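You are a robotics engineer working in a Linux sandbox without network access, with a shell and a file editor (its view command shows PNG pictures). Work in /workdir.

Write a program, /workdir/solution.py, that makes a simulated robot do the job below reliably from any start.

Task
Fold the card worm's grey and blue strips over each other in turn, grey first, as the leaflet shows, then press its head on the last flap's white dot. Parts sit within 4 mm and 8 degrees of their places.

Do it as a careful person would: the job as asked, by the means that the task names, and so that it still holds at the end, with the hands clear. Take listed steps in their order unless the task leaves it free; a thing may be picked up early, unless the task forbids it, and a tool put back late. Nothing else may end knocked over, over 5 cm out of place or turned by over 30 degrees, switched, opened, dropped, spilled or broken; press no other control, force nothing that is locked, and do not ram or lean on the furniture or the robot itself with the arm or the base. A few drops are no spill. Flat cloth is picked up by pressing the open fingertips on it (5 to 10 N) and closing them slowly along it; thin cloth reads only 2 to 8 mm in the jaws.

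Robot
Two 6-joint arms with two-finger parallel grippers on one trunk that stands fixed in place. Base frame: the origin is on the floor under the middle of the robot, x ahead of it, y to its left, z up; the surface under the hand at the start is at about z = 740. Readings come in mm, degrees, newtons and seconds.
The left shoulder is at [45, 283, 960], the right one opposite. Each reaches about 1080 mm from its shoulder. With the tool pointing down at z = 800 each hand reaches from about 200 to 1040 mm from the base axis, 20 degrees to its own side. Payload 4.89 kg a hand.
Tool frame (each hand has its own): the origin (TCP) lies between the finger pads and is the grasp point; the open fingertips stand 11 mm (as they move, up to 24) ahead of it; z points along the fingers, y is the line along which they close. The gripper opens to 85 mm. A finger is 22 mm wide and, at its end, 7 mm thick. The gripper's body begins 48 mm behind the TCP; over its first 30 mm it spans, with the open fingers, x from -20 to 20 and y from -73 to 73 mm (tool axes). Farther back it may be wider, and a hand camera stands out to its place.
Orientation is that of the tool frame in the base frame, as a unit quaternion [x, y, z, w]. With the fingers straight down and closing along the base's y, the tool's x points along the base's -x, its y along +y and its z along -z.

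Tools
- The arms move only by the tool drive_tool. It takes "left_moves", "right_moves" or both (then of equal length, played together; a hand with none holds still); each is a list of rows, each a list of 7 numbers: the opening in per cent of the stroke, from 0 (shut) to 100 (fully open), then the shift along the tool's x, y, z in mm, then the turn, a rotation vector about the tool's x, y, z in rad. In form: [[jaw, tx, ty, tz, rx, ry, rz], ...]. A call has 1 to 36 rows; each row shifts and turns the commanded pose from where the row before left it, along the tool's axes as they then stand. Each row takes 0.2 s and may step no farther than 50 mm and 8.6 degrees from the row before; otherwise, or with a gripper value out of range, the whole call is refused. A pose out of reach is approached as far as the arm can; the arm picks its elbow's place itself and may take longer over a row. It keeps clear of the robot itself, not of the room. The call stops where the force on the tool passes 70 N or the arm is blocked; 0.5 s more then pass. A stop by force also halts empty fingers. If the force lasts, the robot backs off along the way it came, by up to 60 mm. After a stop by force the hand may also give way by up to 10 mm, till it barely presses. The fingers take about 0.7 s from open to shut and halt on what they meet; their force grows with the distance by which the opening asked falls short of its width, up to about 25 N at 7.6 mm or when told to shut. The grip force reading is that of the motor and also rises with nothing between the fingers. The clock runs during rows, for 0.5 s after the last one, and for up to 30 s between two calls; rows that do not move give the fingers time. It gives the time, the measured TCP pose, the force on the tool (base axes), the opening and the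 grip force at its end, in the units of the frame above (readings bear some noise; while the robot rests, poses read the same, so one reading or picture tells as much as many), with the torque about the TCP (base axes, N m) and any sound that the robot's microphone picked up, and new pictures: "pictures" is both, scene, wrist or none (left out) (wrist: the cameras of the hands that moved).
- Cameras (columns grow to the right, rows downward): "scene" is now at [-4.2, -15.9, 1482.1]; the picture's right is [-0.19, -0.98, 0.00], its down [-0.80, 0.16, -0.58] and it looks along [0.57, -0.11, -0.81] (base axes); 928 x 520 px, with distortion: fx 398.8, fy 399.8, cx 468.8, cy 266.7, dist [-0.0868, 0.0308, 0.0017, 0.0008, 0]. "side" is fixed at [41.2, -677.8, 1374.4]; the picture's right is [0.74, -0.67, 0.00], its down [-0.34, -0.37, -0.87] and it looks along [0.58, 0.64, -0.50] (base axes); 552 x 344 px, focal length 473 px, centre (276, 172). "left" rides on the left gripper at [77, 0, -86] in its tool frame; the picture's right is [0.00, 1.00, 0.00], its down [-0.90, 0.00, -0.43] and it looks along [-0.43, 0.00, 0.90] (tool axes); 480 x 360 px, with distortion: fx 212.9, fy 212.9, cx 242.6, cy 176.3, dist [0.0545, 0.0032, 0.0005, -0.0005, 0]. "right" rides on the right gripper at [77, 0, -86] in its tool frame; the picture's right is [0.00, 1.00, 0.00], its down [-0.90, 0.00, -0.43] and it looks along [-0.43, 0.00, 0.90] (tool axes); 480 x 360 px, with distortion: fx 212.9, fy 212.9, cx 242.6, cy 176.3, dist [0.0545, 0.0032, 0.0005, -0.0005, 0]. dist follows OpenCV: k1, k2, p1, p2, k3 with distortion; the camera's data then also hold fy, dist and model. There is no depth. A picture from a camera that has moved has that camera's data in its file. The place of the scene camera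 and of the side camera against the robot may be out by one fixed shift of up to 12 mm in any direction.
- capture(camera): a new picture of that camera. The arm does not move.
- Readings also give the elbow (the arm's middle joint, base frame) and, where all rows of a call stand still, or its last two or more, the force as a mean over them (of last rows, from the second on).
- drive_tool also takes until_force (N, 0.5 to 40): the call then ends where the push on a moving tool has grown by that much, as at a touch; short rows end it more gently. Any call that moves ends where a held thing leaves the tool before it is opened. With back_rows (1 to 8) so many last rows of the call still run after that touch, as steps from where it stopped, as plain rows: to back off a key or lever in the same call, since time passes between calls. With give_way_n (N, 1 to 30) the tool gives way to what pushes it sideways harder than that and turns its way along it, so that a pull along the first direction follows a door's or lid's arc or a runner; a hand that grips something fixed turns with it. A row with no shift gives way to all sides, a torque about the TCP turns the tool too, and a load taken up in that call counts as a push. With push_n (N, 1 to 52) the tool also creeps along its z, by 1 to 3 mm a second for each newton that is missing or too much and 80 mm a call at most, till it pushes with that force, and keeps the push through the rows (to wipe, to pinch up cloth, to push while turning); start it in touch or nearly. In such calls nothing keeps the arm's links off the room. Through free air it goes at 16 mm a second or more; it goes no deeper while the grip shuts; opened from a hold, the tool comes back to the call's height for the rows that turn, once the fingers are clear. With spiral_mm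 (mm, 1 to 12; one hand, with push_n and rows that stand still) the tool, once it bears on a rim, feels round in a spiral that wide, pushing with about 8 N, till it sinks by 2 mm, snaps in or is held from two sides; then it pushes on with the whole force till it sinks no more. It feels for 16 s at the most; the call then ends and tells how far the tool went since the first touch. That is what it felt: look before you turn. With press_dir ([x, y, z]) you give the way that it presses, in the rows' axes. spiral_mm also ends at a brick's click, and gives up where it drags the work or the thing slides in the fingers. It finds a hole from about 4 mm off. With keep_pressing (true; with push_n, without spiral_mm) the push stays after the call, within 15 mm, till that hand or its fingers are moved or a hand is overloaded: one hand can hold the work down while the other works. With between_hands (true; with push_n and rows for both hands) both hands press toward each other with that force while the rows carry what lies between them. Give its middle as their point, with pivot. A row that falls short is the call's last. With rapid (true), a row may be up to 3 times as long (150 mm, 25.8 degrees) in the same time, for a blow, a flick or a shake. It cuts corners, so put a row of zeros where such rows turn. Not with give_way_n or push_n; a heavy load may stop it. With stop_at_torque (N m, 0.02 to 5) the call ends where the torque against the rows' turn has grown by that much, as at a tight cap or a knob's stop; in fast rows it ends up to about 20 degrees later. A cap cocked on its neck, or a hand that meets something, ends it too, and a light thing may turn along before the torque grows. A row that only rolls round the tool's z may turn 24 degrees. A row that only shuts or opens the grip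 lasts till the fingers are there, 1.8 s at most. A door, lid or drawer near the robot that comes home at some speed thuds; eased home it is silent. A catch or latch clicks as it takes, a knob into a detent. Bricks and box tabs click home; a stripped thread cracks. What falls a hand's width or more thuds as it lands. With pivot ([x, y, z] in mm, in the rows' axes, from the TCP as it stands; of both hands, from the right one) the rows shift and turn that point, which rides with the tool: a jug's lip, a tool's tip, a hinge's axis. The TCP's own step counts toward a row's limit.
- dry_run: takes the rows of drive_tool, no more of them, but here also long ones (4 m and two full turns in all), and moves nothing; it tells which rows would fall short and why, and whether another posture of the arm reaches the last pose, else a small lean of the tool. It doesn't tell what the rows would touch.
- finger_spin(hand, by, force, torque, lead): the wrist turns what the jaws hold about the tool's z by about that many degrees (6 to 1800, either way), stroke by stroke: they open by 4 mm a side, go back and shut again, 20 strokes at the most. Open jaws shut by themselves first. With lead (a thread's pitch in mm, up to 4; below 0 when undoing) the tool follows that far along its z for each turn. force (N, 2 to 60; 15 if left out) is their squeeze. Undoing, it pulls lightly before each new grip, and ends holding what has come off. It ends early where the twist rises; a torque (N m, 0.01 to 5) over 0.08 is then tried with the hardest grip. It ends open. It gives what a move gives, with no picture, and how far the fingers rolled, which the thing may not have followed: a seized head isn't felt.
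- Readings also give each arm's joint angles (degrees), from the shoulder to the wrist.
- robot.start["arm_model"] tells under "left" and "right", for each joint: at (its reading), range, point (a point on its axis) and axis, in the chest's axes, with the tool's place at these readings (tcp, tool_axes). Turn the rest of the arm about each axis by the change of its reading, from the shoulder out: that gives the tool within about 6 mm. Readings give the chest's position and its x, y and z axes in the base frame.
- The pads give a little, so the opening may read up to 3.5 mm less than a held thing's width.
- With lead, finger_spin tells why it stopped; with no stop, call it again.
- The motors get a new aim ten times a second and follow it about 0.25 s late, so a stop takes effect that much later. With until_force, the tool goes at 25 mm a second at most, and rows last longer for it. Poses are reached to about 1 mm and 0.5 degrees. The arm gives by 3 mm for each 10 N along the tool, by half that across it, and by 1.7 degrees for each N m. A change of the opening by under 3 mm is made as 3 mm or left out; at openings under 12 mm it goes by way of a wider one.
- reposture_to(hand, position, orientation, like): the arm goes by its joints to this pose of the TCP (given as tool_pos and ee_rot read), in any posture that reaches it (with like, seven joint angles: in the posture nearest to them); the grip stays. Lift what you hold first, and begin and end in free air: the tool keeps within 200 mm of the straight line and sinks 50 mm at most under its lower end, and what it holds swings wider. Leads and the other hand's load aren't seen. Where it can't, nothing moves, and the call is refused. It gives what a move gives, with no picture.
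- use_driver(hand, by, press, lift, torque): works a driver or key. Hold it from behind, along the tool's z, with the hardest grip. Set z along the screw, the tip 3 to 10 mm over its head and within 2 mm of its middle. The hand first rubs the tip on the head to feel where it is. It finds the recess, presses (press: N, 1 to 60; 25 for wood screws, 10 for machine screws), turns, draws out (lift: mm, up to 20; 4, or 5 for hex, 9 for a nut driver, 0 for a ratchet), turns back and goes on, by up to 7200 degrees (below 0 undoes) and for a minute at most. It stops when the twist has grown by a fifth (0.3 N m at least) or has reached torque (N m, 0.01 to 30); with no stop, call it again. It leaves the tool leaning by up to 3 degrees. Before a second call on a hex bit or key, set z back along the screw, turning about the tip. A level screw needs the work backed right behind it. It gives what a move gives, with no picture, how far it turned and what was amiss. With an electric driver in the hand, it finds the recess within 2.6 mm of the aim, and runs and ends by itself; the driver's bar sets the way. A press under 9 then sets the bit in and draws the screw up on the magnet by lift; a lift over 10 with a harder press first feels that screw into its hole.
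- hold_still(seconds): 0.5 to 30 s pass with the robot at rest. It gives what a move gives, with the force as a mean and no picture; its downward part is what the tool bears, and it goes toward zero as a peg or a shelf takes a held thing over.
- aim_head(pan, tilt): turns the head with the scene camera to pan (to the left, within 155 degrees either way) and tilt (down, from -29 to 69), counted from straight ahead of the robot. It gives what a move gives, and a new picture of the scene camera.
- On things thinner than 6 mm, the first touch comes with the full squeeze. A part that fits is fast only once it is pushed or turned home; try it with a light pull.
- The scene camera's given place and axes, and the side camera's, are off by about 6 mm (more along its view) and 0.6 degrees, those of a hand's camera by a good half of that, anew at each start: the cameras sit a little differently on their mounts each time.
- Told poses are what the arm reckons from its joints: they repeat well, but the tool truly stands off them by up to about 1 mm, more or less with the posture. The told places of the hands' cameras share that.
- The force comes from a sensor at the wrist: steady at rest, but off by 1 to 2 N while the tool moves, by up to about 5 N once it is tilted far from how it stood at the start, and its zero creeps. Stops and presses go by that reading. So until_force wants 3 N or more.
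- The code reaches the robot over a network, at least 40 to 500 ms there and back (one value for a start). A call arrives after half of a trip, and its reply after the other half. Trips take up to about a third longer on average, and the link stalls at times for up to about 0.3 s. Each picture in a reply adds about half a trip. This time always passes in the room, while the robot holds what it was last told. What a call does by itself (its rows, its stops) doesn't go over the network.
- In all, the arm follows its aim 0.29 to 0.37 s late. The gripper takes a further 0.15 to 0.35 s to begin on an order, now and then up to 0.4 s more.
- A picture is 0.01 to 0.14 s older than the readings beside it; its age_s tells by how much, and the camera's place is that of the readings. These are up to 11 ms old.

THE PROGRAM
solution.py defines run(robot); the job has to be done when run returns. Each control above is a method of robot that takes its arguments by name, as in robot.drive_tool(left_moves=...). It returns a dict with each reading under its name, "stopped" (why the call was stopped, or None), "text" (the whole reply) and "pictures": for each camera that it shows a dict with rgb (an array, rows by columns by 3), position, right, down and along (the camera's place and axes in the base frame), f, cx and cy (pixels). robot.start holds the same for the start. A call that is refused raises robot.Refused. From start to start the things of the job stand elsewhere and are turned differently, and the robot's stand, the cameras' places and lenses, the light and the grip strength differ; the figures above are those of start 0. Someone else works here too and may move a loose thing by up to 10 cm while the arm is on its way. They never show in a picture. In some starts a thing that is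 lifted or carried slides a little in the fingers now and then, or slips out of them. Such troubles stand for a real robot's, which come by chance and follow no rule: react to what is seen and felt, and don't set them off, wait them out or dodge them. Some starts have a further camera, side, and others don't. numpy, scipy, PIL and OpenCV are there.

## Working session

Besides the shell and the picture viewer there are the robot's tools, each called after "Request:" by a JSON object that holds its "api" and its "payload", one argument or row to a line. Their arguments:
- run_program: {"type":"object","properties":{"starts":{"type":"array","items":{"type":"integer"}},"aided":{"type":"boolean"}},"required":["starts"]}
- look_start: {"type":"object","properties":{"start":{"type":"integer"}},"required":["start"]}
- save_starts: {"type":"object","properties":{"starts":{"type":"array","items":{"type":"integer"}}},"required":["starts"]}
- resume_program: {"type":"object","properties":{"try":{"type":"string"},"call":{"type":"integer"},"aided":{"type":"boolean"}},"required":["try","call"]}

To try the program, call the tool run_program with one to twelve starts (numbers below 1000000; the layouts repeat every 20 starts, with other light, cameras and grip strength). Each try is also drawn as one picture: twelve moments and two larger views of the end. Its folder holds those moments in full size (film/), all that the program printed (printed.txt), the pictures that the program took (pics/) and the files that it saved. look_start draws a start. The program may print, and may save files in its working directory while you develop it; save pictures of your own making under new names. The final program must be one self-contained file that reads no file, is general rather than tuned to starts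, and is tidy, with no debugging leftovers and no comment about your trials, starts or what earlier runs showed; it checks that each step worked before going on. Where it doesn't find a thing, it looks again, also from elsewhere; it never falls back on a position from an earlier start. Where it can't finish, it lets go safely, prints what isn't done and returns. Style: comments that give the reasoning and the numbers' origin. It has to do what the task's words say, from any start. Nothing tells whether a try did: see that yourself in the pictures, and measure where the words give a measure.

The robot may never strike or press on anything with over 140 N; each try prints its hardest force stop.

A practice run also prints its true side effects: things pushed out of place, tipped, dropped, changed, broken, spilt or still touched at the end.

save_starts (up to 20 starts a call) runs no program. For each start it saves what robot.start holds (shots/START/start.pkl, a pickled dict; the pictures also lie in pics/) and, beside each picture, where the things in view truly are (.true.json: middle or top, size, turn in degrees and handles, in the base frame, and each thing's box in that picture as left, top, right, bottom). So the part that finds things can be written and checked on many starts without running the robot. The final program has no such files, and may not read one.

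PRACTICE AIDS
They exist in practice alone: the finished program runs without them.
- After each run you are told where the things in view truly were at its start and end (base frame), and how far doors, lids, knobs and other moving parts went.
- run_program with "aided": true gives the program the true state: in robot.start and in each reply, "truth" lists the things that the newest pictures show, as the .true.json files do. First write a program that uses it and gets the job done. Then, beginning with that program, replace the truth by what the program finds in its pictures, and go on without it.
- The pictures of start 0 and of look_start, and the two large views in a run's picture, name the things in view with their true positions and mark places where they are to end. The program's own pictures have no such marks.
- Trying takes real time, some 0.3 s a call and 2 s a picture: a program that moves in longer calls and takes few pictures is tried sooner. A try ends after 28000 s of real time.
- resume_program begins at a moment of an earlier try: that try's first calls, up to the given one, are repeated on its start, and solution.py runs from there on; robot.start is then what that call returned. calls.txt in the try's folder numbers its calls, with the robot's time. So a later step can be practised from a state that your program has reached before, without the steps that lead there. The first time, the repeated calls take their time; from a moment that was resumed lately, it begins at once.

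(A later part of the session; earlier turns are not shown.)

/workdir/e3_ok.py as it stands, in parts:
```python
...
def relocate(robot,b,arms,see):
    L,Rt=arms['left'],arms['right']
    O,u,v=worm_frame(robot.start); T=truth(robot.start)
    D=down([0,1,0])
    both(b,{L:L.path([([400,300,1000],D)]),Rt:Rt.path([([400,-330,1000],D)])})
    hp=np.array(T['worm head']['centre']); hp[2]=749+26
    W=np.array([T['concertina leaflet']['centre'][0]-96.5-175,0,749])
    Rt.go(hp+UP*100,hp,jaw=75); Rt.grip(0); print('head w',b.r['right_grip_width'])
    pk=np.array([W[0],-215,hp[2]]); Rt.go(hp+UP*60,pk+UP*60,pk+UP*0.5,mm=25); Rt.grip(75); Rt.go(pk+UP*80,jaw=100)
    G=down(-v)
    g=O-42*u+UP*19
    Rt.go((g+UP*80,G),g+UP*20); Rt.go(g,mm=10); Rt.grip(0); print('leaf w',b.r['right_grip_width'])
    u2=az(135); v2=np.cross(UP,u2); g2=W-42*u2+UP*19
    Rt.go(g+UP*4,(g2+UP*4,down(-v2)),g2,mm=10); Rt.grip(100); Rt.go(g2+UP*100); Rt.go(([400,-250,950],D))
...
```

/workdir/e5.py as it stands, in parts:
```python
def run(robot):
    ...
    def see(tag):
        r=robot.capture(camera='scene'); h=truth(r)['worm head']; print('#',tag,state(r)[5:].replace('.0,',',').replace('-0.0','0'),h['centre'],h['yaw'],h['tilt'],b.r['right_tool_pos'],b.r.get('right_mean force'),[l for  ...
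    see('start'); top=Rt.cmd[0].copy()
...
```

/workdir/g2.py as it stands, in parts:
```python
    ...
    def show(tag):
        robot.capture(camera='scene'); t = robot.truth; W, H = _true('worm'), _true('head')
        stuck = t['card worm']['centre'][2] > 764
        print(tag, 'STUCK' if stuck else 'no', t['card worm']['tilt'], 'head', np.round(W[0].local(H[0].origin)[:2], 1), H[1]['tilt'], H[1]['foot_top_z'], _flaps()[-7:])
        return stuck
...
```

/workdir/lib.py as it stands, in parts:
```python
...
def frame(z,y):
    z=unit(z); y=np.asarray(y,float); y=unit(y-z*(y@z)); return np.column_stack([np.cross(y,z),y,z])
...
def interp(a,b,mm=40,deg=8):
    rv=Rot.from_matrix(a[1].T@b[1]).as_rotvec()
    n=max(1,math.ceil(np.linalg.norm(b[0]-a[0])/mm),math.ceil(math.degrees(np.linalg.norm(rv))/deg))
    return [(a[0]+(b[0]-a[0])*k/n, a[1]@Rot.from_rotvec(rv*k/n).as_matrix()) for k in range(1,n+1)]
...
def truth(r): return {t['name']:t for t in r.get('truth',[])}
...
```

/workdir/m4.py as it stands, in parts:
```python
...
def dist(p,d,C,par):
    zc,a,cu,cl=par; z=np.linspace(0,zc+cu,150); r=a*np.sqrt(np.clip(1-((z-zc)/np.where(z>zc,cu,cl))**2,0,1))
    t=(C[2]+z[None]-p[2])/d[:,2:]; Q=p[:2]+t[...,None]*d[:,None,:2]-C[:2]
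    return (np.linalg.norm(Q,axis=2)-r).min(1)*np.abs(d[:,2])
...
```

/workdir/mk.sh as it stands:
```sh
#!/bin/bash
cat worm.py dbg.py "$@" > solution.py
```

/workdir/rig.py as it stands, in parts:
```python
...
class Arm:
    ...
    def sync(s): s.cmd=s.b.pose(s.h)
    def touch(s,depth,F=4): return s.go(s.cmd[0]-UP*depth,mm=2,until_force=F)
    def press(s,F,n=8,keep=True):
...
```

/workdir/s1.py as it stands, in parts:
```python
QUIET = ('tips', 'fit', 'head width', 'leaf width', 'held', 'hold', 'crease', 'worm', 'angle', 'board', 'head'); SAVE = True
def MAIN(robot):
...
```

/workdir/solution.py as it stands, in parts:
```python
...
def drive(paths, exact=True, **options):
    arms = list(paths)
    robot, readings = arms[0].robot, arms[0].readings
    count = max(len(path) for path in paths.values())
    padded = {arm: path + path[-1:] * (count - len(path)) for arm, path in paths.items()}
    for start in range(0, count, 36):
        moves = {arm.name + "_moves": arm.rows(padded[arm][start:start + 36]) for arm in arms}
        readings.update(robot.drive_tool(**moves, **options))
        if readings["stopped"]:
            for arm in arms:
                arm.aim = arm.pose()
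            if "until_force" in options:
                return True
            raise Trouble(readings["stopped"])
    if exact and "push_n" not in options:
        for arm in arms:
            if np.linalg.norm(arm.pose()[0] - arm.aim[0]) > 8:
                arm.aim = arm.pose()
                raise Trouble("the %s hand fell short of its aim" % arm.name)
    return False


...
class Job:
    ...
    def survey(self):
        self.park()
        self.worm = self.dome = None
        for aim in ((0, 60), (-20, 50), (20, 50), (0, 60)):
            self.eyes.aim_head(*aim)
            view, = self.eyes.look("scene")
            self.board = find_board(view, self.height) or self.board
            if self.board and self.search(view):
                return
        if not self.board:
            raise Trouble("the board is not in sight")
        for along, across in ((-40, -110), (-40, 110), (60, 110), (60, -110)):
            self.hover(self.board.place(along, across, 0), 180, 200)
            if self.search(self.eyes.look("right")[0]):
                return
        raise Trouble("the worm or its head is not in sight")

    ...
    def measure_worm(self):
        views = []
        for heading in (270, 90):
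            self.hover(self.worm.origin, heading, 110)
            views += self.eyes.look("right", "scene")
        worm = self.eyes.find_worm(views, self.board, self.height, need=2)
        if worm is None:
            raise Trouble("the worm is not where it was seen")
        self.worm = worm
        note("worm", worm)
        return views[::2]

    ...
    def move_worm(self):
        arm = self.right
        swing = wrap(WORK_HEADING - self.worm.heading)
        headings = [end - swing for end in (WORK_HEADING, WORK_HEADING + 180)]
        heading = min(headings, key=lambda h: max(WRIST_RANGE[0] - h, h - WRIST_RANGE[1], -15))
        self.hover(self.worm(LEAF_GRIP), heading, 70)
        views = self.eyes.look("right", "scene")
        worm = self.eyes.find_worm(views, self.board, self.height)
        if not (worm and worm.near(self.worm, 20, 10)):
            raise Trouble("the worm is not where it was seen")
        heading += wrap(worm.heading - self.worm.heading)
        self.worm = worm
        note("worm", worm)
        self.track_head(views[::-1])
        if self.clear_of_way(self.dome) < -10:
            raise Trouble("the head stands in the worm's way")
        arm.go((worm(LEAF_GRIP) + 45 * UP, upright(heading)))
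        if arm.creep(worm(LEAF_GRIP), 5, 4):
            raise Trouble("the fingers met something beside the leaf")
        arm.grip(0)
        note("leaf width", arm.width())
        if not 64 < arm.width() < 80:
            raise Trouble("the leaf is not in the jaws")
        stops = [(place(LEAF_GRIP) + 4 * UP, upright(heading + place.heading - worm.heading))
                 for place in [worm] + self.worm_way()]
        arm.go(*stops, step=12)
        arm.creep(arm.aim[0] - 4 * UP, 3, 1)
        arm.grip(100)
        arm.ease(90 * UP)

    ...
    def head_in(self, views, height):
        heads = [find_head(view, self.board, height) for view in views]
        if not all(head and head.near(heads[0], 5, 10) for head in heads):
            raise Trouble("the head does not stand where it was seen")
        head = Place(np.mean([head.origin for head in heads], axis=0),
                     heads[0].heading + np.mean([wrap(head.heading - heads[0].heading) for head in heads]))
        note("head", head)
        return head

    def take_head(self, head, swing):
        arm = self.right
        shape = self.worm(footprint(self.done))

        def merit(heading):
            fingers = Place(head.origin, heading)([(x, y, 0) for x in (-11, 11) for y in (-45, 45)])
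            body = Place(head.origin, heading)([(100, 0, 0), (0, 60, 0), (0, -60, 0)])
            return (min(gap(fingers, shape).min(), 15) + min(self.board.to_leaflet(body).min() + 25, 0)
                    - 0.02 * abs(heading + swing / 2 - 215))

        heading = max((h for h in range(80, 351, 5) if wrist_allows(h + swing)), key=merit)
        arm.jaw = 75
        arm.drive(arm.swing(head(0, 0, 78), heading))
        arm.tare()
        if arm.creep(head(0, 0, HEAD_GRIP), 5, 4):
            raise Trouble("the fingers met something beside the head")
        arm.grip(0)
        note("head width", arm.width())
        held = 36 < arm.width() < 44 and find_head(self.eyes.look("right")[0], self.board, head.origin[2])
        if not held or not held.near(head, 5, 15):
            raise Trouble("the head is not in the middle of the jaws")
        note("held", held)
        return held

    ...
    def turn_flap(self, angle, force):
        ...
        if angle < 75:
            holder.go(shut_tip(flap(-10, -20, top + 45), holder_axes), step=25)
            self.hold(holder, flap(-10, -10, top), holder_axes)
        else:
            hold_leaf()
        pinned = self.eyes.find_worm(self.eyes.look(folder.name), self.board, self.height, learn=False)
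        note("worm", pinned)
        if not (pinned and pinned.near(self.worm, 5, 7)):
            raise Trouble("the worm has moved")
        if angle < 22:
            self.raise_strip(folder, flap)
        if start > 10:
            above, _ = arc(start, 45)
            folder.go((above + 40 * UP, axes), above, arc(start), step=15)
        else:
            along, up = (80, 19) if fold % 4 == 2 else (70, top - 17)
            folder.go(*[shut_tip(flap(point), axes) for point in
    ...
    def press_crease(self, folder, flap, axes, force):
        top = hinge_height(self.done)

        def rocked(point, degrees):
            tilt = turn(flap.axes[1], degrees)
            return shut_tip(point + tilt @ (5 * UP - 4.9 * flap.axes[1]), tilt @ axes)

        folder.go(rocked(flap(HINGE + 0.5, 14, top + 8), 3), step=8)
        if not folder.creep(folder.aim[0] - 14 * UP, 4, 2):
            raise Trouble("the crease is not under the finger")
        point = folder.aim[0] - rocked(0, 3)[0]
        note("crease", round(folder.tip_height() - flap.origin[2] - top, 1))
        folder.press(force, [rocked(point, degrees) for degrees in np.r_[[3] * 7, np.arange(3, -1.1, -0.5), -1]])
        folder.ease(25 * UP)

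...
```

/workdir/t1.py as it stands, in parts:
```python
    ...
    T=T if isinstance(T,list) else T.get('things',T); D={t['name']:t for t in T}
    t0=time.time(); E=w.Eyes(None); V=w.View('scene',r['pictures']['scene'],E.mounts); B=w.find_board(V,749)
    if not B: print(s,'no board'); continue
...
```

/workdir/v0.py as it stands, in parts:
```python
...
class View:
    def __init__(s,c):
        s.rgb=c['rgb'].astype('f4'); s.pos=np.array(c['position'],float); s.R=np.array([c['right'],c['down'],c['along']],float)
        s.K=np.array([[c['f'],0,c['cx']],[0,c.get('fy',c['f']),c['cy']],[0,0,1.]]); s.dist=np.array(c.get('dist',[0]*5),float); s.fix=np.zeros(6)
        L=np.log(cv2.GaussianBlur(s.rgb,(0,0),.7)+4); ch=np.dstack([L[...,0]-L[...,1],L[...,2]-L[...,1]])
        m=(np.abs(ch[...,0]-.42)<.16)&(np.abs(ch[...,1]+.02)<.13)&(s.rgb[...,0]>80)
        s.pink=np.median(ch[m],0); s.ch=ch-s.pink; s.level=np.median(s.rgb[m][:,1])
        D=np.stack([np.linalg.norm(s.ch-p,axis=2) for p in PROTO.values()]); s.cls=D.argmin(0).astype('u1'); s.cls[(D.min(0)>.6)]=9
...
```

```bash
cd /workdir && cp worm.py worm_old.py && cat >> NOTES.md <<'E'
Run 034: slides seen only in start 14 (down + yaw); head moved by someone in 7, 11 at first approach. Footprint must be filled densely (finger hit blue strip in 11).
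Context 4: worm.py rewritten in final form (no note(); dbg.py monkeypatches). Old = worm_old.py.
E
cat > worm.py <<'E'
"""Fold the card worm's grey and blue strips over each other and glue its head on.

1. Find the board, the worm and its head, and feel the height of the board.
2. Set the head aside and shift the worm to where both hands reach all its four sides.
3. Make the seven folds, grey first. One hand pins the loose worm; the other raises the
   strip, lays it over the stack and presses the crease. The cameras check each fold.
4. Press the head on the dot, test that the glue holds, and check where the head sits.

Lengths are in mm, angles in degrees and forces in N. A heading is a direction in the
level plane, counted from the base's x toward its y.
"""
import math

import cv2
import numpy as np
from scipy.optimize import least_squares
from scipy.spatial import cKDTree
from scipy.spatial.transform import Rotation

UP = np.array([0.0, 0.0, 1.0])

# The robot and its table.
BOARD_TOP = 749.0         # table at about 740 plus a 9 mm board; a touch gives the true height
PLATFORM_FRONT = 160.0    # nearer than this x, the robot's own platform stands above the board
SHUT_TIP = 24.0           # shut fingertips stand this far ahead of the TCP (robot's description)
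STROKE = 85.0             # full opening of the jaws (robot's description)
WRIST_RANGE = (80, 350)   # headings of the upright right hand that keep its last joint off its stops
PARK = {"left": (380.0, 400.0, 1000.0), "right": (380.0, -400.0, 1000.0)}  # out of the head's view
CAMERAS = ("scene", "left", "right")

# The worm, by the sizes of its parts. Its frame has the origin on the board under the middle
# of the stack, x along the unfolded grey strip and y along the unfolded blue one.
LEAF_ALONG = [-82.5, -70, -60, -50, -40, -30, -20, -10, 0, 10, 20, 30, 35, 40, 45, 48, 51, 53, 54.2]
LEAF_HALF_WIDTH = [0, 10.6, 18.8, 25.7, 31.8, 37, 41.1, 44, 45.5, 45.4, 43.3, 38.7, 35.1, 30.6,
                   24.5, 19.1, 13.1, 8.2, 0]
LEAF_THICK = 12.0
LEAF_RIM = (2.3, 11.5)    # height of the visible outline where the wall faces the camera, and elsewhere
LEAF_GRIP = (-42.0, 0.0, 19.0)  # TCP across the leaf's tail, where it fits the jaws, tips off the board
HINGE = 22.5              # the creases lie 45 apart, so each one is this far from the stack's middle
STRIP_END = (222.5, 183.0)  # reach of the unfolded grey and blue strip
STRIP_HALF_WIDTH = 20.0
FOLDS = 7                 # four grey and three blue, in turn (leaflet)
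FOLDED = 150              # a set crease rests above 160 degrees; an unset one springs back to about 115
STACK_TOP = 38.0          # the dot on the finished, flattened stack

# The head is a dome of 42 across with a flat foot. Its frame is on the foot, x toward the face.
HEAD_TIPS = np.array([[-3.1, 11.1, 44.4], [-3.1, -11.1, 44.4]])  # the red ends of the feelers
HEAD_EYES = np.array([[14.6, 7.1, 25.3], [14.6, -7.1, 25.3]])
HEAD_MIDDLE = 13.0        # height of the middle of the yellow outline
HEAD_GRIP = 26.0          # TCP height that puts the pads on the straight wall, 3 mm over the foot

# Each fold needs a slanted hand on either side of its strip. With the strips at 45 degrees to
# the robot, no hand has to lean straight at the robot or at the leaflet behind the board.
WORK_HEADING = 135.0
WORK_GAP = 175.0          # room that a slanted hand needs between the stack and the leaflet

# Hues as (log red/green, log blue/green) less those of the pink board, which takes out the
# light's brightness and colour cast; and how far from each hue a pixel may lie.
PINK, GREEN, BLUE, GREY, YELLOW, RED, OTHER, UNSEEN = range(8)
BOARD_HUE = np.array([0.42, -0.02])
HUES = np.array([(0, 0), (-1.06, -0.57), (-1.28, 0.37), (-0.32, 0), (-0.16, -1.1), (1.0, 0)])
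HUE_SPREAD = np.array([0.25, 0.6, 0.55, 0.3, 0.4, 0.6])


class Trouble(Exception):
    """A step did not go as planned; it can be tried again after a new look."""


class GiveUp(Exception):
    """A step failed too often."""


# ---------------------------------------------------------------------------- geometry

def unit(vector):
    return np.asarray(vector, float) / np.linalg.norm(vector)


def toward(heading):
    return np.array([math.cos(math.radians(heading)), math.sin(math.radians(heading)), 0.0])


def heading_of(vector):
    return math.degrees(math.atan2(vector[1], vector[0]))


def wrap(degrees):
    return (degrees + 180) % 360 - 180


def apart(a, b):
    """Level distance between two points."""
    return math.hypot(a[0] - b[0], a[1] - b[1])


def gap(points, others):
    """Level distance from each of the points to the nearest of the others."""
    return cKDTree(np.reshape(others, (-1, 3))[:, :2]).query(np.asarray(points)[..., :2])[0]


def level_grid(low, high, height, step):
    x, y = np.meshgrid(np.arange(low[0], high[0], step), np.arange(low[1], high[1], step), indexing="ij")
    return np.stack([x, y, np.full_like(x, height, dtype=float)], axis=-1)


class Place:
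    """A level frame. Calling it turns its own coordinates into the base's."""

    def __init__(self, origin, heading):
        self.origin, self.heading = np.array(origin, float), heading
        self.axes = np.array([toward(heading), toward(heading + 90), UP])

    def __call__(self, *local):
        return self.origin + np.asarray(local[0] if len(local) == 1 else local, float) @ self.axes

    def local(self, points):
        return (points - self.origin) @ self.axes.T

    def seen_from(self, frame):
        return Place(frame.local(self.origin), self.heading - frame.heading)

    def turned(self, degrees):
        return Place(self.origin, self.heading + degrees)

    def near(self, other, mm, degrees):
        return apart(self.origin, other.origin) < mm and abs(wrap(self.heading - other.heading)) < degrees


def leaf_outline():
    """Evenly spaced points round the leaf, less its sharp tail, and their outward normals."""
    along = np.r_[LEAF_ALONG, LEAF_ALONG[-2::-1]]
    across = np.r_[np.negative(LEAF_HALF_WIDTH), LEAF_HALF_WIDTH[-2::-1]]
    length = np.r_[0, np.cumsum(np.hypot(np.diff(along), np.diff(across)))]
    steps = np.linspace(4, length[-1] - 4, 121)
    corners = np.c_[np.interp(steps, length, along), np.interp(steps, length, across), 0 * steps]
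    normals = np.cross(np.diff(corners, axis=0), UP)
    return (corners[1:] + corners[:-1]) / 2, normals / np.linalg.norm(normals, axis=1)[:, None]


LEAF, LEAF_NORMALS = leaf_outline()


def hinge_height(fold):
    """Height of the crease for a fold (counted from 0): each flap adds 2 mm to the stack."""
    return 25.5 + 2 * fold


def strip_length(fold):
    """Length of the card that this fold turns over."""
    return STRIP_END[fold % 2] - HINGE - 2 * HINGE * (fold // 2)


def footprint(done):
    """Points, about 5 mm apart, that fill the worm's outline after so many folds.

    A folded strip points the opposite way, so the strip for fold n has the heading 90 n.
    """
    parts = [LEAF[::2] * (1, part, 1) for part in np.linspace(0, 1, 9)]
    for fold in (done, done + 1):
        strip = level_grid((0, -STRIP_HALF_WIDTH), (HINGE + strip_length(fold) + 2, STRIP_HALF_WIDTH + 1), 0, 5)
        parts.append(Place((0, 0, 0), 90 * fold)(strip.reshape(-1, 3)))
    return np.vstack(parts)


# ------------------------------------------------------------------------------ vision

class View:
    """One picture, sorted by colour, with its camera.

    mounts holds for each camera the error of its told pose: a turn and a shift in its own axes.
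    """

    def __init__(self, camera, picture, mounts):
        self.index, self.mounts = CAMERAS.index(camera), mounts
        self.on_hand = camera != "scene"
        self.rgb = picture["rgb"].astype(np.float32)
        self.position = np.array(picture["position"], float)
        self.axes = np.array([picture["right"], picture["down"], picture["along"]], float)
        self.lens = np.array([[picture["f"], 0, picture["cx"]],
                              [0, picture.get("fy", picture["f"]), picture["cy"]], [0, 0, 1.0]])
        self.dist = np.array(picture.get("dist", np.zeros(5)), float)
        self.found_blobs = {}

        smooth = cv2.GaussianBlur(self.rgb, (0, 0), 0.7)
        logs = np.log(smooth + 4)
        hue = logs[..., [0, 2]] - logs[..., [1]]
        board = (np.abs(hue - BOARD_HUE) < (0.16, 0.13)).all(axis=2) & (smooth[..., 0] > 80)
        board_seen = board.sum() > 500
        self.pink = np.median(hue[board], axis=0) if board_seen else BOARD_HUE
        brightness = np.median(smooth[board][:, 1]) if board_seen else 125.0
        off = np.stack([np.linalg.norm(hue - self.pink - each, axis=2) for each in HUES])
        self.colours = off.argmin(axis=0).astype(np.uint8)
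        # The black fingers have the hue of the grey strip; only their darkness tells them apart.
        dark = (smooth[..., 1] < 0.3 * brightness) & np.isin(self.colours, (PINK, GREY))
        self.colours[dark | (off.min(axis=0) > HUE_SPREAD[self.colours])] = OTHER

    def camera(self, mounts=None):
        """The corrected position and axes of the camera."""
        mount = (self.mounts if mounts is None else mounts)[self.index]
        return (self.position + mount[3:] @ self.axes,
                Rotation.from_rotvec(np.radians(mount[:3])).as_matrix().T @ self.axes)

    def project(self, points, mounts=None):
        """Pixels of points, by OpenCV's lens model."""
        eye, axes = self.camera(mounts)
        local = (points - eye) @ axes.T
        depth = np.maximum(local[..., 2], 1.0)
        x, y = local[..., 0] / depth, local[..., 1] / depth
        k1, k2, p1, p2 = self.dist[:4]
        r2 = x * x + y * y
        grow = 1 + k1 * r2 + k2 * r2 * r2
        bent = np.stack([x * grow + 2 * p1 * x * y + p2 * (r2 + 2 * x * x),
                         y * grow + p1 * (r2 + 2 * y * y) + 2 * p2 * x * y], axis=-1)
        return np.clip(bent * np.diag(self.lens)[:2] + self.lens[:2, 2], -5000, 5000)

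    def cast(self, pixel, height):
        """The point at this height that a pixel shows."""
        eye, axes = self.camera()
        flat = cv2.undistortPoints(np.reshape(pixel, (1, 1, 2)).astype(float), self.lens, self.dist)[0, 0]
        ray = np.r_[flat, 1] @ axes
        return eye + ray * (height - eye[2]) / min(ray[2], -1e-3)

    def scale(self, point):
        """Pixels per mm at a point."""
        eye, axes = self.camera()
        return self.lens[0, 0] / max((point - eye) @ axes[2], 1.0)

    def sample(self, pixels):
        column, row = np.moveaxis(np.rint(pixels).astype(int), -1, 0)
        rows, columns = self.colours.shape
        inside = (column >= 0) & (column < columns) & (row >= 0) & (row < rows)
        return np.where(inside, self.colours[row % rows, column % columns], UNSEEN)

    def colour_at(self, points):
        return self.sample(self.project(points))

    def blobs(self, colour):
        """The pixels of each patch of a colour, largest first, without specks of grain."""
        if colour not in self.found_blobs:
            _, labels = cv2.connectedComponents((self.colours == colour).astype(np.uint8))
            sizes = np.bincount(labels.ravel())
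            self.found_blobs[colour] = [np.argwhere(labels == label)[:, ::-1] for label in np.argsort(-sizes)
                                        if label > 0 and sizes[label] >= 12]
        return self.found_blobs[colour]

    def leaf_edges(self, pixels, normals, reach):
        """Where green turns to pink along each normal, to a fraction of a pixel, and whether it does.

        The edge is the steepest rise of the colour's part that is not green. Unlike brightness,
        that does not change in the leaf's own shade.
        """
        steps = np.arange(-reach - 4, reach + 4.1, 0.5)
        lines = (pixels[:, None] + steps[:, None] * normals[:, None]).astype(np.float32)
        rgb = cv2.remap(self.rgb, lines[..., 0], lines[..., 1], cv2.INTER_LINEAR)
        colours = self.sample(lines)
        green = unit(np.exp(np.insert(self.pink + HUES[GREEN], 1, 0)))
        foreign = np.linalg.norm(np.cross(rgb, green), axis=2)
        rise = foreign[:, 10:-6] + foreign[:, 9:-7] - foreign[:, 7:-9] - foreign[:, 6:-10]
        # Green 3 to 4 pixels inside and pink as far outside: neither a strip nor a finger is in front.
        crossing = ((colours[:, :-16] == GREEN) & (colours[:, 2:-14] == GREEN)
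                    & (colours[:, 14:-2] == PINK) & (colours[:, 16:] == PINK))
        best = np.where(crossing, rise, 0)[:, 1:-1].argmax(axis=1) + 1
        each = np.arange(len(pixels))
        before, peak, after = (rise[each, best + shift] for shift in (-1, 0, 1))
        found = crossing[each, best] & (peak > 10) & (peak >= before) & (peak >= after)
        offset = steps[8 + best] + 0.25 * (before - after) / np.minimum(before - 2 * peak + after, -1e-3)
        return pixels + offset[:, None] * normals, found


class Board:
    """The free part of the pink board. The leaflet stands along its far edge."""

    def __init__(self, place, half_size):
        self.place, self.half_size = place, np.array(half_size)

    def margin(self, points):
        return (self.half_size - np.abs(self.place.local(points)[..., :2])).min(axis=-1)

    def to_leaflet(self, points):
        return self.half_size[0] - self.place.local(points)[..., 0]

    def grid(self, height, step, border=0):
        middle = self.place.origin[:2]
        return level_grid(middle - self.half_size - border, middle + self.half_size + border, height, step)

    def may_hold(self, points):
        """Leaves out the leaflet's drawings, but not a part that was pushed 10 cm off the board."""
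        return (self.margin(points) > -120) & (self.to_leaflet(points) > 0)


def find_board(view, height):
    """The largest pink rectangle on the table, if it has the board's size of about 330 by 440."""
    grid = level_grid((PLATFORM_FRONT, -550), (950, 550), height, 2.0)
    pink = cv2.morphologyEx((view.colour_at(grid) == PINK).astype(np.uint8), cv2.MORPH_OPEN, np.ones((9, 9)))
    joined = cv2.morphologyEx(pink, cv2.MORPH_CLOSE, np.ones((31, 31)))  # bridges a strip lying across
    count, labels, stats, _ = cv2.connectedComponentsWithStats(joined)
    if count < 2:
        return None
    points = grid[(labels == 1 + stats[1:, cv2.CC_STAT_AREA].argmax()) & (pink > 0)]
    middle, size, heading = cv2.minAreaRect(points[:, :2].astype(np.float32))
    quarters = round(heading / 90)
    size = size[::-1] if quarters % 2 else size
    if not (280 < size[0] < 380 and 400 < size[1] < 480):
        return None
    return Board(Place((*middle, height), heading - 90 * quarters), np.divide(size, 2))


def find_leaf(view, board, height):
    """The worm's rough place: where the leaf's shape covers most green, no pink, and has no green round it."""
    step, half = 3.0, 32
    grid = board.grid(height + 0.7 * LEAF_THICK, step, 100)
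    colours = view.colour_at(grid)
    green = ((colours == GREEN) & board.may_hold(grid)).astype(np.float32)
    pink = (colours == PINK).astype(np.float32)
    best, place = 1200 / step ** 2, None  # at least a seventh of the leaf's 8500 square mm must show
    for heading in range(0, 360, 5):
        shapes = np.zeros((2, 2 * half + 1, 2 * half + 1), np.uint8)
        for shape, grow in zip(shapes, (0, 10)):
            outline = Place((0, 0, 0), heading)(LEAF + grow * LEAF_NORMALS)[:, 1::-1] / step + half
            cv2.fillPoly(shape, [np.rint(16 * outline).astype(np.int32)], 1, shift=4)
        inside, ring = shapes[0].astype(np.float32), (shapes[1] - shapes[0]).astype(np.float32)
        score = cv2.filter2D(green, -1, inside - ring) - cv2.filter2D(pink, -1, inside)
        at = np.unravel_index(score.argmax(), score.shape)
        if score[at] > best:
            best, place = score[at], Place((*grid[at][:2], height), heading)
    return place


class Rim:
    """The leaf's outline as traced in one view, and the worm's place that fits it."""

    ENOUGH = 20  # of the outline's 120 points

    def __init__(self, view, worm):
        self.view, self.worm = view, worm
        for reach in (8, 4, 3):  # the search narrows from the rough place's error to the edge's blur
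            self.trace(reach)
            if len(self.points) < self.ENOUGH:
                return
            fit = least_squares(lambda x: self.misfit(self.shifted(x)), np.zeros(3), loss="soft_l1")
            self.worm = self.shifted(fit.x)

    def shifted(self, x):
        return Place(self.worm.origin + (x[0], x[1], 0), self.worm.heading + x[2])

    def trace(self, reach):
        view, worm = self.view, self.worm
        outward = LEAF_NORMALS @ worm.axes
        wall_hidden = np.sum(outward * (view.camera()[0] - worm(LEAF)), axis=1) < 0
        points = LEAF + np.outer(np.take(LEAF_RIM, wall_hidden), UP)
        pixels = view.project(worm(points))
        normals = (view.project(worm(points) + np.cross(UP, outward)) - pixels) @ [[0, 1], [-1, 0]]
        normals /= np.linalg.norm(normals, axis=1)[:, None] + 1e-9
        edges, found = view.leaf_edges(pixels, normals, max(2, round(reach * view.scale(worm.origin))))
        self.points, self.edges, self.normals = points[found], edges[found], normals[found]

    def misfit(self, worm, mounts=None, shift=0):
        """Pixels between the traced edge and the outline of a worm at this place."""
        return np.sum((self.view.project(worm(self.points) + shift, mounts) - self.edges) * self.normals, axis=1)


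class Eyes:
    """The cameras. Each look at the leaf also teaches how they truly sit on their mounts."""

    def __init__(self, robot):
        self.robot, self.head_aim = robot, None
        self.mounts = np.zeros((3, 6))
        # How far the mounts may be off, by the robot's description: 0.6 degrees and about 6 mm
        # for the scene camera, more along its view, and a good half of that for a hand's.
        spread = [[0.6, 0.6, 0.6, 5, 5, 9]] + 2 * [[0.35, 0.35, 0.35, 2.5, 2.5, 4.5]]
        self.weights = np.diag(1 / np.ravel(spread))

    def aim_head(self, pan, tilt):
        if (pan, tilt) != self.head_aim:
            self.robot.aim_head(pan=pan, tilt=tilt)
            self.head_aim = (pan, tilt)

    def look(self, *cameras):
        self.robot.hold_still(seconds=0.5)  # the arm lags by 0.37 s and a picture by 0.14 s at most
        return [View(camera, self.robot.capture(camera=camera)["pictures"][camera], self.mounts)
                for camera in cameras]

    def find_worm(self, views, board, height, learn=True, hand_views=1):
        """The worm's place that fits all views, of which so many must be from a hand; or None."""
        roughs = [(view, find_leaf(view, board, height)) for view in views]
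        rims = [Rim(view, rough) for view, rough in roughs if rough]
        rims = [rim for rim in rims if len(rim.points) >= Rim.ENOUGH]
        if not rims:
            return None
        first = max(rims, key=lambda rim: (rim.view.on_hand, len(rim.points)))
        rims = [rim for rim in rims if rim.worm.near(first.worm, 45, 10)]  # beyond any mount's error
        if sum(rim.view.on_hand for rim in rims) < hand_views:
            return None

        def misfits(x):
            # Unknown are the worm's place, the change of the mounts, and for each view the arm's
            # own error (under 1 mm) and a bias of its edges. Each is divided by its usual size.
            worm, change, own = first.shifted(x), x[3:21], x[21:].reshape(-1, 4)
            mounts = self.mounts + change.reshape(3, 6)
            edges = [(rim.misfit(worm, mounts, each[:3]) + each[3]) / 0.7 for rim, each in zip(rims, own)]
            return np.concatenate([self.weights @ change, (own / (0.6, 0.6, 0.6, 0.3)).ravel(), *edges])

        fit = least_squares(misfits, np.zeros(21 + 4 * len(rims)))
        priors, edges = np.split(fit.fun, [18 + 4 * len(rims)])
        if np.sum(priors ** 2) > 60 or np.mean(edges ** 2) > 4:
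            return None  # the views disagree: the worm moved between them, or this is not its leaf
        if learn:
            self.mounts += fit.x[3:21].reshape(3, 6)
            covariance = np.linalg.inv(fit.jac.T @ fit.jac)[3:21, 3:21]
            self.weights = np.linalg.cholesky(np.linalg.inv(covariance)).T
        return first.shifted(fit.x)


def strip_angle(views, worm, fold):
    """How far this fold's strip is turned: the angle at which the views show its colour; or None."""
    flap = worm.turned(90 * fold)
    colour = (GREY, BLUE)[fold % 2]
    # Points well inside the card's edges, and short of its far end, which sags.
    reach, across = (x.ravel() for x in np.meshgrid(np.linspace(12, min(strip_length(fold) - 5, 110), 16),
                                                    np.linspace(-16, 16, 7)))
    angles = np.arange(-20, 195, 2)
    shares = []
    for angle in np.radians(angles):
        points = flap(np.c_[HINGE + reach * math.cos(angle), across, hinge_height(fold) + reach * math.sin(angle)])
        seen = np.concatenate([view.colour_at(points) for view in views])
        shares.append(np.sum(seen == colour) / max(np.sum(seen != UNSEEN), len(points)))
    best = max(shares)  # fingers and the other strip may hide a third of it
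    return np.median(angles[np.array(shares) > best - 0.02]) if best > 0.55 else None


def find_dome(view, board, height):
    """The head's rough foot point, from a yellow patch of about its 1400 square mm; or None."""
    best, foot = -np.inf, None
    for blob in view.blobs(YELLOW):
        moments = cv2.moments(cv2.convexHull(blob.astype(np.int32)))
        if moments["m00"] < 12:
            continue
        middle = view.cast(np.array([moments["m10"], moments["m01"]]) / moments["m00"], height + HEAD_MIDDLE)
        area = moments["m00"] / view.scale(middle) ** 2
        merit = area / 100 + min(board.margin(middle), 0)  # a patch on the board beats one beside it
        if board.may_hold(middle) and 600 < area < 2600 and merit > best:
            best, foot = merit, middle - HEAD_MIDDLE * UP
    return foot


def find_head(view, board, height):
    """The place of a head that stands upright at this height, from its two red tips; or None."""
    dome = find_dome(view, board, height)
    if dome is None:
        return None
    tips = [view.cast(blob.mean(axis=0), height + HEAD_TIPS[0, 2]) for blob in view.blobs(RED)]
    tips = [tip for tip in tips if apart(tip, dome) < 25][:2]
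    if len(tips) < 2 or abs(apart(*tips) - apart(*HEAD_TIPS)) > 3:
        return None

    def doubt(head):
        # The tips lean toward the back, and the eyes are not yellow: both tell the face's side.
        eyes = head([eye + (0, across, 0) for eye in HEAD_EYES for across in (-3.5, 0, 3.5)])
        return apart(head.origin, dome) + 4 * np.mean(view.colour_at(eyes) == YELLOW)

    headings = [heading_of(tips[0] - tips[1]) + side for side in (90, -90)]
    head = min((Place(Place(np.mean(tips, axis=0), heading)(-HEAD_TIPS.mean(axis=0)), heading)
                for heading in headings), key=doubt)
    return head if apart(head.origin, dome) < 6 else None


def locate_head(views, board, height):
    """The head's place from two opposite views, at the height where they agree; or None.

    It may stand on anything from the table beside the board to the finished stack.
    """
    best, head = 4.0, None  # the views may differ by their cameras' errors, 2 mm each
    for level in range(-12, 46, 2):
        one, other = (find_head(view, board, height + level) for view in views)
        if one and other and one.near(other, 6, 10):
            doubt = apart(one.origin, other.origin) - (1.5 if level in (0, STACK_TOP) else 0)
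            if doubt < best:
                best, head = doubt, Place((one.origin + other.origin) / 2,
                                          one.heading + wrap(other.heading - one.heading) / 2)
    return head


# -------------------------------------------------------------------------------- arms

def upright(heading):
    """Tool axes with the fingers straight down and the camera toward a heading."""
    return np.column_stack([toward(heading), toward(heading - 90), -UP])


def wrist_heading(heading):
    """The same heading, counted so that the way between two of them avoids the wrist's stops."""
    middle = sum(WRIST_RANGE) / 2
    return middle + wrap(heading - middle)


def shut_tip(point, axes):
    """The tool's pose that puts the tip of the shut fingers at a point."""
    return point - SHUT_TIP * axes[:, 2], axes


def lower_tip(point, axes):
    """The tool's pose that puts the lower of the open fingertips (11 ahead of the TCP) at a point."""
    return point + STROKE / 2 * np.sign(axes[2, 1]) * axes[:, 1] - 11 * axes[:, 2], axes


class Arm:
    """One arm. Rows count from the commanded pose, so that is tracked in aim as (position, axes)."""

    def __init__(self, robot, readings, name):
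        self.robot, self.readings, self.name = robot, readings, name
        self.jaw = 100.0
        self.aim = self.pose()

    def pose(self):
        return (np.array(self.readings[self.name + "_tool_pos"], float),
                Rotation.from_quat(self.readings[self.name + "_ee_rot"]).as_matrix())

    def place(self):
        position, axes = self.pose()
        return Place(position, wrist_heading(heading_of(axes[:, 0])))

    def width(self):
        return self.readings[self.name + "_grip_width"]

    def is_upright(self):
        return self.aim[1][2, 2] < -0.95

    def tip_height(self):
        """The lowest edge of the shut fingertips, which are 7 mm thick each."""
        position, axes = self.pose()
        return position[2] + SHUT_TIP * axes[2, 2] - 7 * abs(axes[2, 1])

    def slanted(self, heading, slope=44.0):
        """Tool axes for reaching in from a heading, one finger above the other.

        The camera then stands out level, on the side that the wrist can turn to. At about
        45 degrees both hands fit round the stack and their bodies stay off the board.
        """
        along = -(toward(heading) * math.cos(math.radians(slope)) + UP * math.sin(math.radians(slope)))
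        camera = toward(heading + (90 if self.name == "left" else -90))
        return np.column_stack([camera, np.cross(along, camera), along])

    def route(self, *stops, step=40.0):
        """Poses, one for each row of 0.2 s, straight through the stops (poses, or bare positions)."""
        path, (position, axes) = [], self.aim
        for stop in stops:
            goal, goal_axes = stop if isinstance(stop, tuple) else (stop, axes)
            turn = Rotation.from_matrix(axes.T @ goal_axes).as_rotvec()
            degrees = math.degrees(np.linalg.norm(turn))
            count = math.ceil(max(np.linalg.norm(goal - position) / step, degrees / 8, 1))  # a row allows 8.6
            path += [(position + (goal - position) * part, axes @ Rotation.from_rotvec(turn * part).as_matrix())
                     for part in np.arange(1, count + 1) / count]
            position, axes = goal, goal_axes
        return path

    def swing(self, goal, heading, step=40.0):
        """A route to an upright pose. A long turn goes in halves, lest it take the short way round."""
        start, first = self.aim[0], wrist_heading(heading_of(self.aim[1][:, 0]))
        parts = (0.5, 1) if abs(heading - first) > 120 else (1,)
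        return self.route(*[(start + (goal - start) * part, upright(first + (heading - first) * part))
                            for part in parts], step=step)

    def rows(self, path):
        rows = []
        for position, axes in path:
            shift = self.aim[1].T @ (position - self.aim[0])
            turn = Rotation.from_matrix(self.aim[1].T @ axes).as_rotvec()
            rows.append([float(value) for value in (self.jaw, *shift, *turn)])
            self.aim = (position, axes)
        return rows

    def follow(self, path, **options):
        return drive({self: path}, **options)

    def go(self, *stops, step=40.0):
        self.follow(self.route(*stops, step=step))

    def creep(self, goal, force, step):
        """Move until the goal or a touch; tells whether it touched. Hard things want steps under 1 mm."""
        return self.follow(self.route(goal, step=step), until_force=force)

    def press(self, force, path, keep=False):
        """Push straight down along a path. The robot shifts the aim meanwhile, so ease() must follow."""
        self.follow(path, push_n=force, press_dir=[float(x) for x in -UP @ self.aim[1]], keep_pressing=keep)

    def ease(self, shift):
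        """Move out of contact and take the pose reached there as the aim."""
        path = self.route(self.aim[0] + shift, step=8)
        self.follow(path + path[-1:], exact=False)
        self.aim = self.pose()

    def grip(self, jaw):
        self.jaw = jaw
        self.follow([self.aim])

    def let_go(self):
        """Open by 6 mm a side only, so that the fingers push nothing beside them."""
        self.grip(min(100 * (self.width() + 12) / STROKE, 100))


def drive(paths, exact=True, **options):
    """Play the arms' paths together. Tells whether an awaited touch came; any other stop is Trouble."""
    arms = list(paths)
    robot, readings = arms[0].robot, arms[0].readings
    count = max(len(path) for path in paths.values())
    padded = {arm: path + path[-1:] * (count - len(path)) for arm, path in paths.items()}
    for start in range(0, count, 36):  # the most rows that a call takes
        moves = {arm.name + "_moves": arm.rows(padded[arm][start:start + 36]) for arm in arms}
        readings.update(robot.drive_tool(**moves, **options))
        if readings["stopped"]:
            for arm in arms:
                arm.aim = arm.pose()
            if "until_force" in options:
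                return True
            raise Trouble(readings["stopped"])
    if exact and "push_n" not in options:
        for arm in arms:
            if np.linalg.norm(arm.pose()[0] - arm.aim[0]) > 8:  # more than the arm gives under 25 N
                raise Trouble("the %s hand fell short of its aim" % arm.name)
    return False


# ----------------------------------------------------------------------------- the job

class Job:
    """The steps of the job. Those that take a round number look first, act if there is
    something left to do, and return True once they have seen that nothing is."""

    def __init__(self, robot):
        self.robot, self.readings = robot, dict(robot.start)
        self.left, self.right = Arm(robot, self.readings, "left"), Arm(robot, self.readings, "right")
        self.eyes = Eyes(robot)
        self.height = BOARD_TOP
        self.board = self.worm = self.dome = None
        self.done = 0  # folds made and checked
        self.glued = False

    def insist(self, step, rounds):
        """Repeat a step until it has seen its work done. After trouble the hands back off first."""
        for number in range(rounds):
            try:
                if step(number):
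                    return
                reason = "the check kept failing"
            except (Trouble, self.robot.Refused) as trouble:
                reason = str(trouble)
                self.withdraw()
        raise GiveUp(reason)

    def withdraw(self):
        """Set down what is held and lift the hands clear: the folding one before the pinning one."""
        self.readings.update(self.robot.hold_still(seconds=1))  # emptied jaws shut in this time
        clear = self.height + 135
        for arm in self.hands() if self.worm else (self.left, self.right):
            position, axes = arm.aim = arm.pose()
            try:
                if arm.is_upright() and arm.jaw == 0 and arm.width() > 3:
                    arm.creep(np.array([*position[:2], self.height + 10]), 3, 0.8)
                    arm.let_go()
                if position[2] < clear:
                    if not arm.is_upright():
                        arm.ease(-35 * axes[:, 2])  # out from under the strip, or it would lift it
                    arm.ease(UP * max(clear - arm.aim[0][2], 0))
            except Trouble:
                continue

    def park(self):
        paths = {}
        for arm in (self.left, self.right):
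            arm.jaw = 100
            goal = np.array(PARK[arm.name])
            paths[arm] = arm.swing(goal, 180) if arm.is_upright() else arm.route((goal, upright(180)))
        drive(paths)

    # Finding things

    def hover(self, point, heading, rise):
        """Bring the right hand's camera nearly straight over a point, clear of the fingers' outline."""
        arm = self.right
        arm.jaw = 100
        goal = point - 45 * toward(heading) + rise * UP
        if apart(goal, arm.aim[0]) > 150:  # a long way is made high above the parts
            arm.follow(arm.swing(np.array([*goal[:2], max(goal[2], self.height + 130)]), heading))
        arm.follow(arm.swing(goal, heading))

    def look_from_both_sides(self, point, *cameras):
        """Views with the hand turned by half a turn between them, so that its camera's errors cancel."""
        views = []
        for heading in (270, 90):
            self.hover(point, heading, 110)  # the fingertips pass 13 mm over a head on the stack
            views += self.eyes.look(*cameras)
        return views

    def survey(self):
        """Find the board, the worm and its head anew: from several aims of the robot's head,
        and failing that with the hand's camera over each quarter of the board."""
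        self.park()
        self.worm = self.dome = None
        for aim in ((0, 60), (-20, 50), (20, 50), (0, 60)):
            self.eyes.aim_head(*aim)
            view, = self.eyes.look("scene")
            self.board = find_board(view, self.height) or self.board
            if self.board and self.search(view):
                return
        if not self.board:
            raise Trouble("the board is not in sight")
        for along, across in ((-40, -110), (-40, 110), (60, 110), (60, -110)):
            self.hover(self.board.place(along, across, 0), 180, 200)
            if self.search(*self.eyes.look("right")):
                return
        raise Trouble("the worm or its head is not in sight")

    def search(self, view):
        self.worm = find_leaf(view, self.board, self.height) or self.worm
        self.track_head([view])
        return self.worm and self.dome is not None

    def track_head(self, views):
        for view in views:
            dome = find_dome(view, self.board, self.height)
            if dome is not None:
                self.dome = dome
                return

    def measure_worm(self):
        """Fix the worm's place to about 1 mm. Returns the hand's two views."""
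        views = self.look_from_both_sides(self.worm.origin, "right", "scene")
        worm = self.eyes.find_worm(views, self.board, self.height, hand_views=2)
        if worm is None:
            raise Trouble("the worm is not where it was seen")
        self.worm = worm
        return views[::2]

    def measure_head(self, views=None):
        head = locate_head(views or self.look_from_both_sides(self.dome, "right"), self.board, self.height)
        if head is None:
            raise Trouble("the head does not stand where it was seen")
        return head

    def free_spots(self):
        """Points of the board with room for the head and the fingers round it."""
        spots = self.board.grid(self.height, 10).reshape(-1, 3)
        return spots[(self.board.margin(spots) > 30) & (self.board.to_leaflet(spots) > 60)
                     & (gap(spots, self.worm(footprint(self.done))) > 55)]

    def calibrate(self, _):
        """Feel the board at its emptiest spot; a finger under a strip has only 8 mm to spare."""
        self.survey()
        spots = self.free_spots()
        room = np.minimum(gap(spots, np.vstack([self.worm(footprint(0)), self.dome])), 2 * self.board.margin(spots))
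        spot, arm = spots[room.argmax()], self.right
        arm.jaw = 0
        arm.go(spot + 130 * UP, spot + (SHUT_TIP + 52) * UP, step=25)
        touched = (arm.creep(spot + (SHUT_TIP + 12) * UP, 4, 3)
                   or arm.creep(spot + (SHUT_TIP - 12) * UP, 4, 0.6))
        felt = arm.tip_height()
        arm.ease(90 * UP)
        if not touched or abs(felt - BOARD_TOP) > 8:
            raise Trouble("the finger did not meet the bare board")
        self.height = self.worm.origin[2] = self.dome[2] = felt
        self.measure_worm()
        return True

    # Making room

    def work_place(self):
        """As far from the robot as the leaflet allows, and as near to its middle as the board does."""
        far_edge = self.board.place(self.board.half_size[0], 0, 0)
        return Place((far_edge[0] - WORK_GAP, np.clip(0, far_edge[1] - 110, far_edge[1] + 110), self.height),
                     WORK_HEADING)

    def worm_way(self):
        """The worm's places on the way to its work place, the strips 15 mm off platform and leaflet."""
        start, goal = self.worm, self.work_place()
        if start.near(goal, 15, 6):
            return []
        turn, shape = wrap(goal.heading - start.heading), footprint(self.done)
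        count = math.ceil(max(abs(turn) / 4, apart(start.origin, goal.origin) / 10))
        way = []
        for part in np.arange(1, count + 1) / count:
            place = Place(start.origin + (goal.origin - start.origin) * part, start.heading + turn * part)
            points = place(shape)
            shift = min(max(PLATFORM_FRONT + 15 - points[:, 0].min(), 0), self.board.to_leaflet(points).min() - 15)
            way.append(Place(place.origin + (shift, 0, 0), place.heading))
        return way

    def clear_of_way(self, spots):
        """Room to spare between a head at these spots and the moving worm (its radius and 20 mm)."""
        shape = footprint(self.done)
        return gap(spots, [place(shape) for place in [self.worm] + self.worm_way()]) - 40

    def clear_of_folds(self, spots):
        """The same toward the strips still to be laid, and the low hands within 170 mm of the stack."""
        work = (self.worm_way() or [self.worm])[-1]
        strips = np.vstack([work(footprint(done)) for done in range(self.done, FOLDS + 1)])
        return np.minimum(gap(spots, strips) - 45, gap(spots, work.origin) - 170)

    def arrange(self, _):
        """Make the next move toward: the worm at its work place, the head out of the way."""
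        self.survey()
        if self.worm_way():
            if self.clear_of_way(self.dome) > 0:
                self.move_worm()
                return False
        elif self.clear_of_folds(self.dome) > 0:
            self.measure_worm()
            return True
        # The worm's way counts most, as the head can be moved again; then a short carry.
        spots = self.free_spots()
        merit = (3 * np.minimum(self.clear_of_way(spots), 20) + np.minimum(self.clear_of_folds(spots), 20)
                 - 0.02 * gap(spots, self.dome) - 0.05 * np.abs(spots[:, 0] - self.work_place().origin[0]))
        self.take_head(self.measure_head(), 0)
        self.put_head_down(spots[merit.argmax()])
        return False

    def move_worm(self):
        """Carry the worm by its leaf, 4 mm above the board."""
        arm = self.right
        turn = wrap(WORK_HEADING - self.worm.heading)
        heading = min((WORK_HEADING - turn, WORK_HEADING + 180 - turn),
                      key=lambda each: max(WRIST_RANGE[0] - each, each - WRIST_RANGE[1], -15))
        self.hover(self.worm(LEAF_GRIP), heading, 70)
        views = self.eyes.look("right", "scene")
        worm = self.eyes.find_worm(views, self.board, self.height)
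        if not (worm and worm.near(self.worm, 20, 10)):
            raise Trouble("the worm is not where it was seen")
        heading += wrap(worm.heading - self.worm.heading)
        self.worm = worm
        self.track_head(views[::-1])
        if self.clear_of_way(self.dome) < -10:
            raise Trouble("the head stands in the worm's way")
        arm.go((worm(LEAF_GRIP) + 45 * UP, upright(heading)))
        if arm.creep(worm(LEAF_GRIP), 4, 2.5):
            raise Trouble("the fingers met something beside the leaf")
        arm.grip(0)
        if not 64 < arm.width() < 80:  # the leaf is 73 wide at the pads' front edge
            raise Trouble("the leaf is not in the jaws")
        arm.go(*[(place(LEAF_GRIP) + 4 * UP, upright(heading + place.heading - worm.heading))
                 for place in [worm] + self.worm_way()], step=12)
        arm.creep(arm.aim[0] - 4 * UP, 3, 0.6)
        arm.let_go()
        arm.ease(90 * UP)

    def head_in_jaws(self, view):
        """Where the head shows in the right hand's level frame, if it is upright between the pads."""
        hand = self.right.place()
        head = 33 < self.right.width() < 44 and find_head(view, self.board, hand.origin[2] - HEAD_GRIP)
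        return head.seen_from(hand) if head else None

    def take_head(self, head, turn):
        """Grip the head so that the wrist can then turn it by so much. Returns how it shows in the jaws."""
        arm, shape = self.right, self.worm(footprint(self.done))

        def merit(heading):
            # First room for the fingers (22 wide, to 40 off the axis) beside the worm, and for the
            # camera and the knuckles before the leaflet, which leans away; then an easy wrist.
            hand = Place(head.origin, heading)
            fingers = hand([(x, y, 0) for x in (-11, 0, 11) for y in (-40, -27, 27, 40)])
            body = hand([(100, 0, 0), (0, 60, 0), (0, -60, 0)])
            return (min(gap(fingers, shape).min(), 15) + min(self.board.to_leaflet(body).min() + 25, 0)
                    - 0.01 * abs(heading + turn / 2 - sum(WRIST_RANGE) / 2))

        low, high = WRIST_RANGE
        heading = max((each for each in range(low, high + 1, 5) if low <= each + turn <= high), key=merit)
        arm.jaw = 63  # 6 mm to spare on either side
        arm.follow(arm.swing(head(0, 0, 78), heading))
        if arm.creep(head(0, 0, HEAD_GRIP), 4, 2.5):
            raise Trouble("the fingers met something beside the head")
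        arm.grip(0)
        held = self.head_in_jaws(*self.eyes.look("right"))
        if not (held and held.near(head.seen_from(arm.place()), 5, 15)):
            raise Trouble("the head is not in the middle of the jaws")
        return held

    def put_head_down(self, spot):
        """Carry the head to a spot of the board, only as high as its way asks, and set it down by touch."""
        arm, goal = self.right, spot + HEAD_GRIP * UP
        over_worm = gap(np.linspace(arm.aim[0], goal, 40), self.worm(footprint(self.done))).min() < 42
        height = max(goal[2] + (40 + 5 * self.done if over_worm else 12), arm.aim[0][2])
        arm.go(np.array([*arm.aim[0][:2], height]), np.array([*goal[:2], height]), goal + 12 * UP, step=20)
        arm.creep(goal, 3, 0.6)
        arm.let_go()
        arm.ease(70 * UP)

    # Folding. Points are given in the flap's frame: x along the strip that is to be folded,
    # from the stack's middle, and y toward the folding hand.

    def flap(self):
        return self.worm.turned(90 * self.done)

    def hands(self):
        """The folding hand, which comes from the side of the other strip, and the pinning hand."""
        return (self.left, self.right) if self.flap().axes[1, 1] > 0 else (self.right, self.left)

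    def stand_by(self):
        """Both hands wait above their sides of the strip, with the worm in their cameras."""
        flap, paths = self.flap(), {}
        for arm, side in zip(self.hands(), (1, -1)):
            arm.jaw = 0
            paths[arm] = arm.route(shut_tip(flap(0, 60 * side, 110), arm.slanted(flap.heading + 90 * side, 60)))
        drive(paths)

    def inspect(self):
        """Find the worm anew and return the angle of the strip in turn, or None."""
        self.stand_by()
        views = self.eyes.look(*CAMERAS)
        worm = self.eyes.find_worm(views, self.board, self.height)
        if worm is None:
            return None
        self.worm = worm
        self.track_head(views)
        return strip_angle(views, worm, self.done)

    def fold(self, number):
        if not self.worm or self.dome is None:
            self.insist(self.arrange, 10)
        angle = self.inspect() if number else 0  # the first round follows a look, with the strip flat
        if angle is not None and angle >= FOLDED:
            return True
        if angle is None or not self.worm.near(self.work_place(), 25, 9) or self.clear_of_folds(self.dome) < -15:
            self.insist(self.arrange, 10)
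            return False
        # The card takes a crease from 15 N on; press with nearly twice that, and more if it sprang back.
        self.turn_flap(angle, 28 + 5 * min(number, 3))
        return (self.inspect() or 0) >= FOLDED

    def pin(self, arm, over, point):
        """Come down by way of over on a point of the worm, and keep 14 N on it, since it lies loose."""
        axes = arm.slanted(self.flap().heading - 90)
        arm.go(shut_tip(over, axes), shut_tip(point + 14 * UP, axes), step=15)
        if not arm.creep(arm.aim[0] - 20 * UP, 4, 1.25) or abs(arm.tip_height() - point[2]) > 6:
            raise Trouble("the worm is not under the pinning finger")
        arm.press(14, [arm.aim] * 8, keep=True)

    def turn_flap(self, angle, force):
        """Lay the strip over the stack, from the angle at which it stands, and press its crease."""
        flap, top = self.flap(), hinge_height(self.done)
        folder, pinner = self.hands()
        axes = folder.slanted(flap.heading + 90)
        self.stand_by()

        def behind_strip(degrees, across=12):
            # The fingertip stays on the flap next to the crease; farther out it would bend the next one.
            radius = np.interp(degrees, (0, 90, 150), (40, 34, 24))
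            return shut_tip(flap(HINGE + radius * math.cos(math.radians(degrees)), across,
                                 top + radius * math.sin(math.radians(degrees))), axes)

        def pin_leaf():
            # Beside the stack, and far enough inside the rim not to tip the leaf; its tail has more room.
            across = (32, 34, 32, 40)[self.done % 4]
            self.pin(pinner, flap(-5, -across, top + 12), flap(0, -across, LEAF_THICK))

        # A rising strip would open the folds under it, so the stack is pinned until it stands upright.
        low = angle < 75
        if low:
            self.pin(pinner, flap(-10, -20, top + 45), flap(-10, -10, top))
        else:
            pin_leaf()
        pinned = self.eyes.find_worm(self.eyes.look(folder.name), self.board, self.height, learn=False)
        if not (pinned and pinned.near(self.worm, 5, 7)):
            raise Trouble("the worm has moved")
        if angle < 22:
            self.raise_strip(folder)

        start = max(angle - 32, 10)  # the fingertip's corner takes up 32 degrees of the arc
        if start > 10:
            beside, _ = behind_strip(start, 45)
            folder.go((beside + 40 * UP, axes), beside, behind_strip(start), step=15)
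        else:
            # In under the raised strip; where the leaf's tail lies below, farther out and above that.
            along, up = (80, 19) if self.done % 4 == 2 else (70, top - 17)
            folder.go(*[shut_tip(flap(point), axes) for point in
                        ((along, 42, up + 40), (along, 42, up), (along, 12, up))], step=15)
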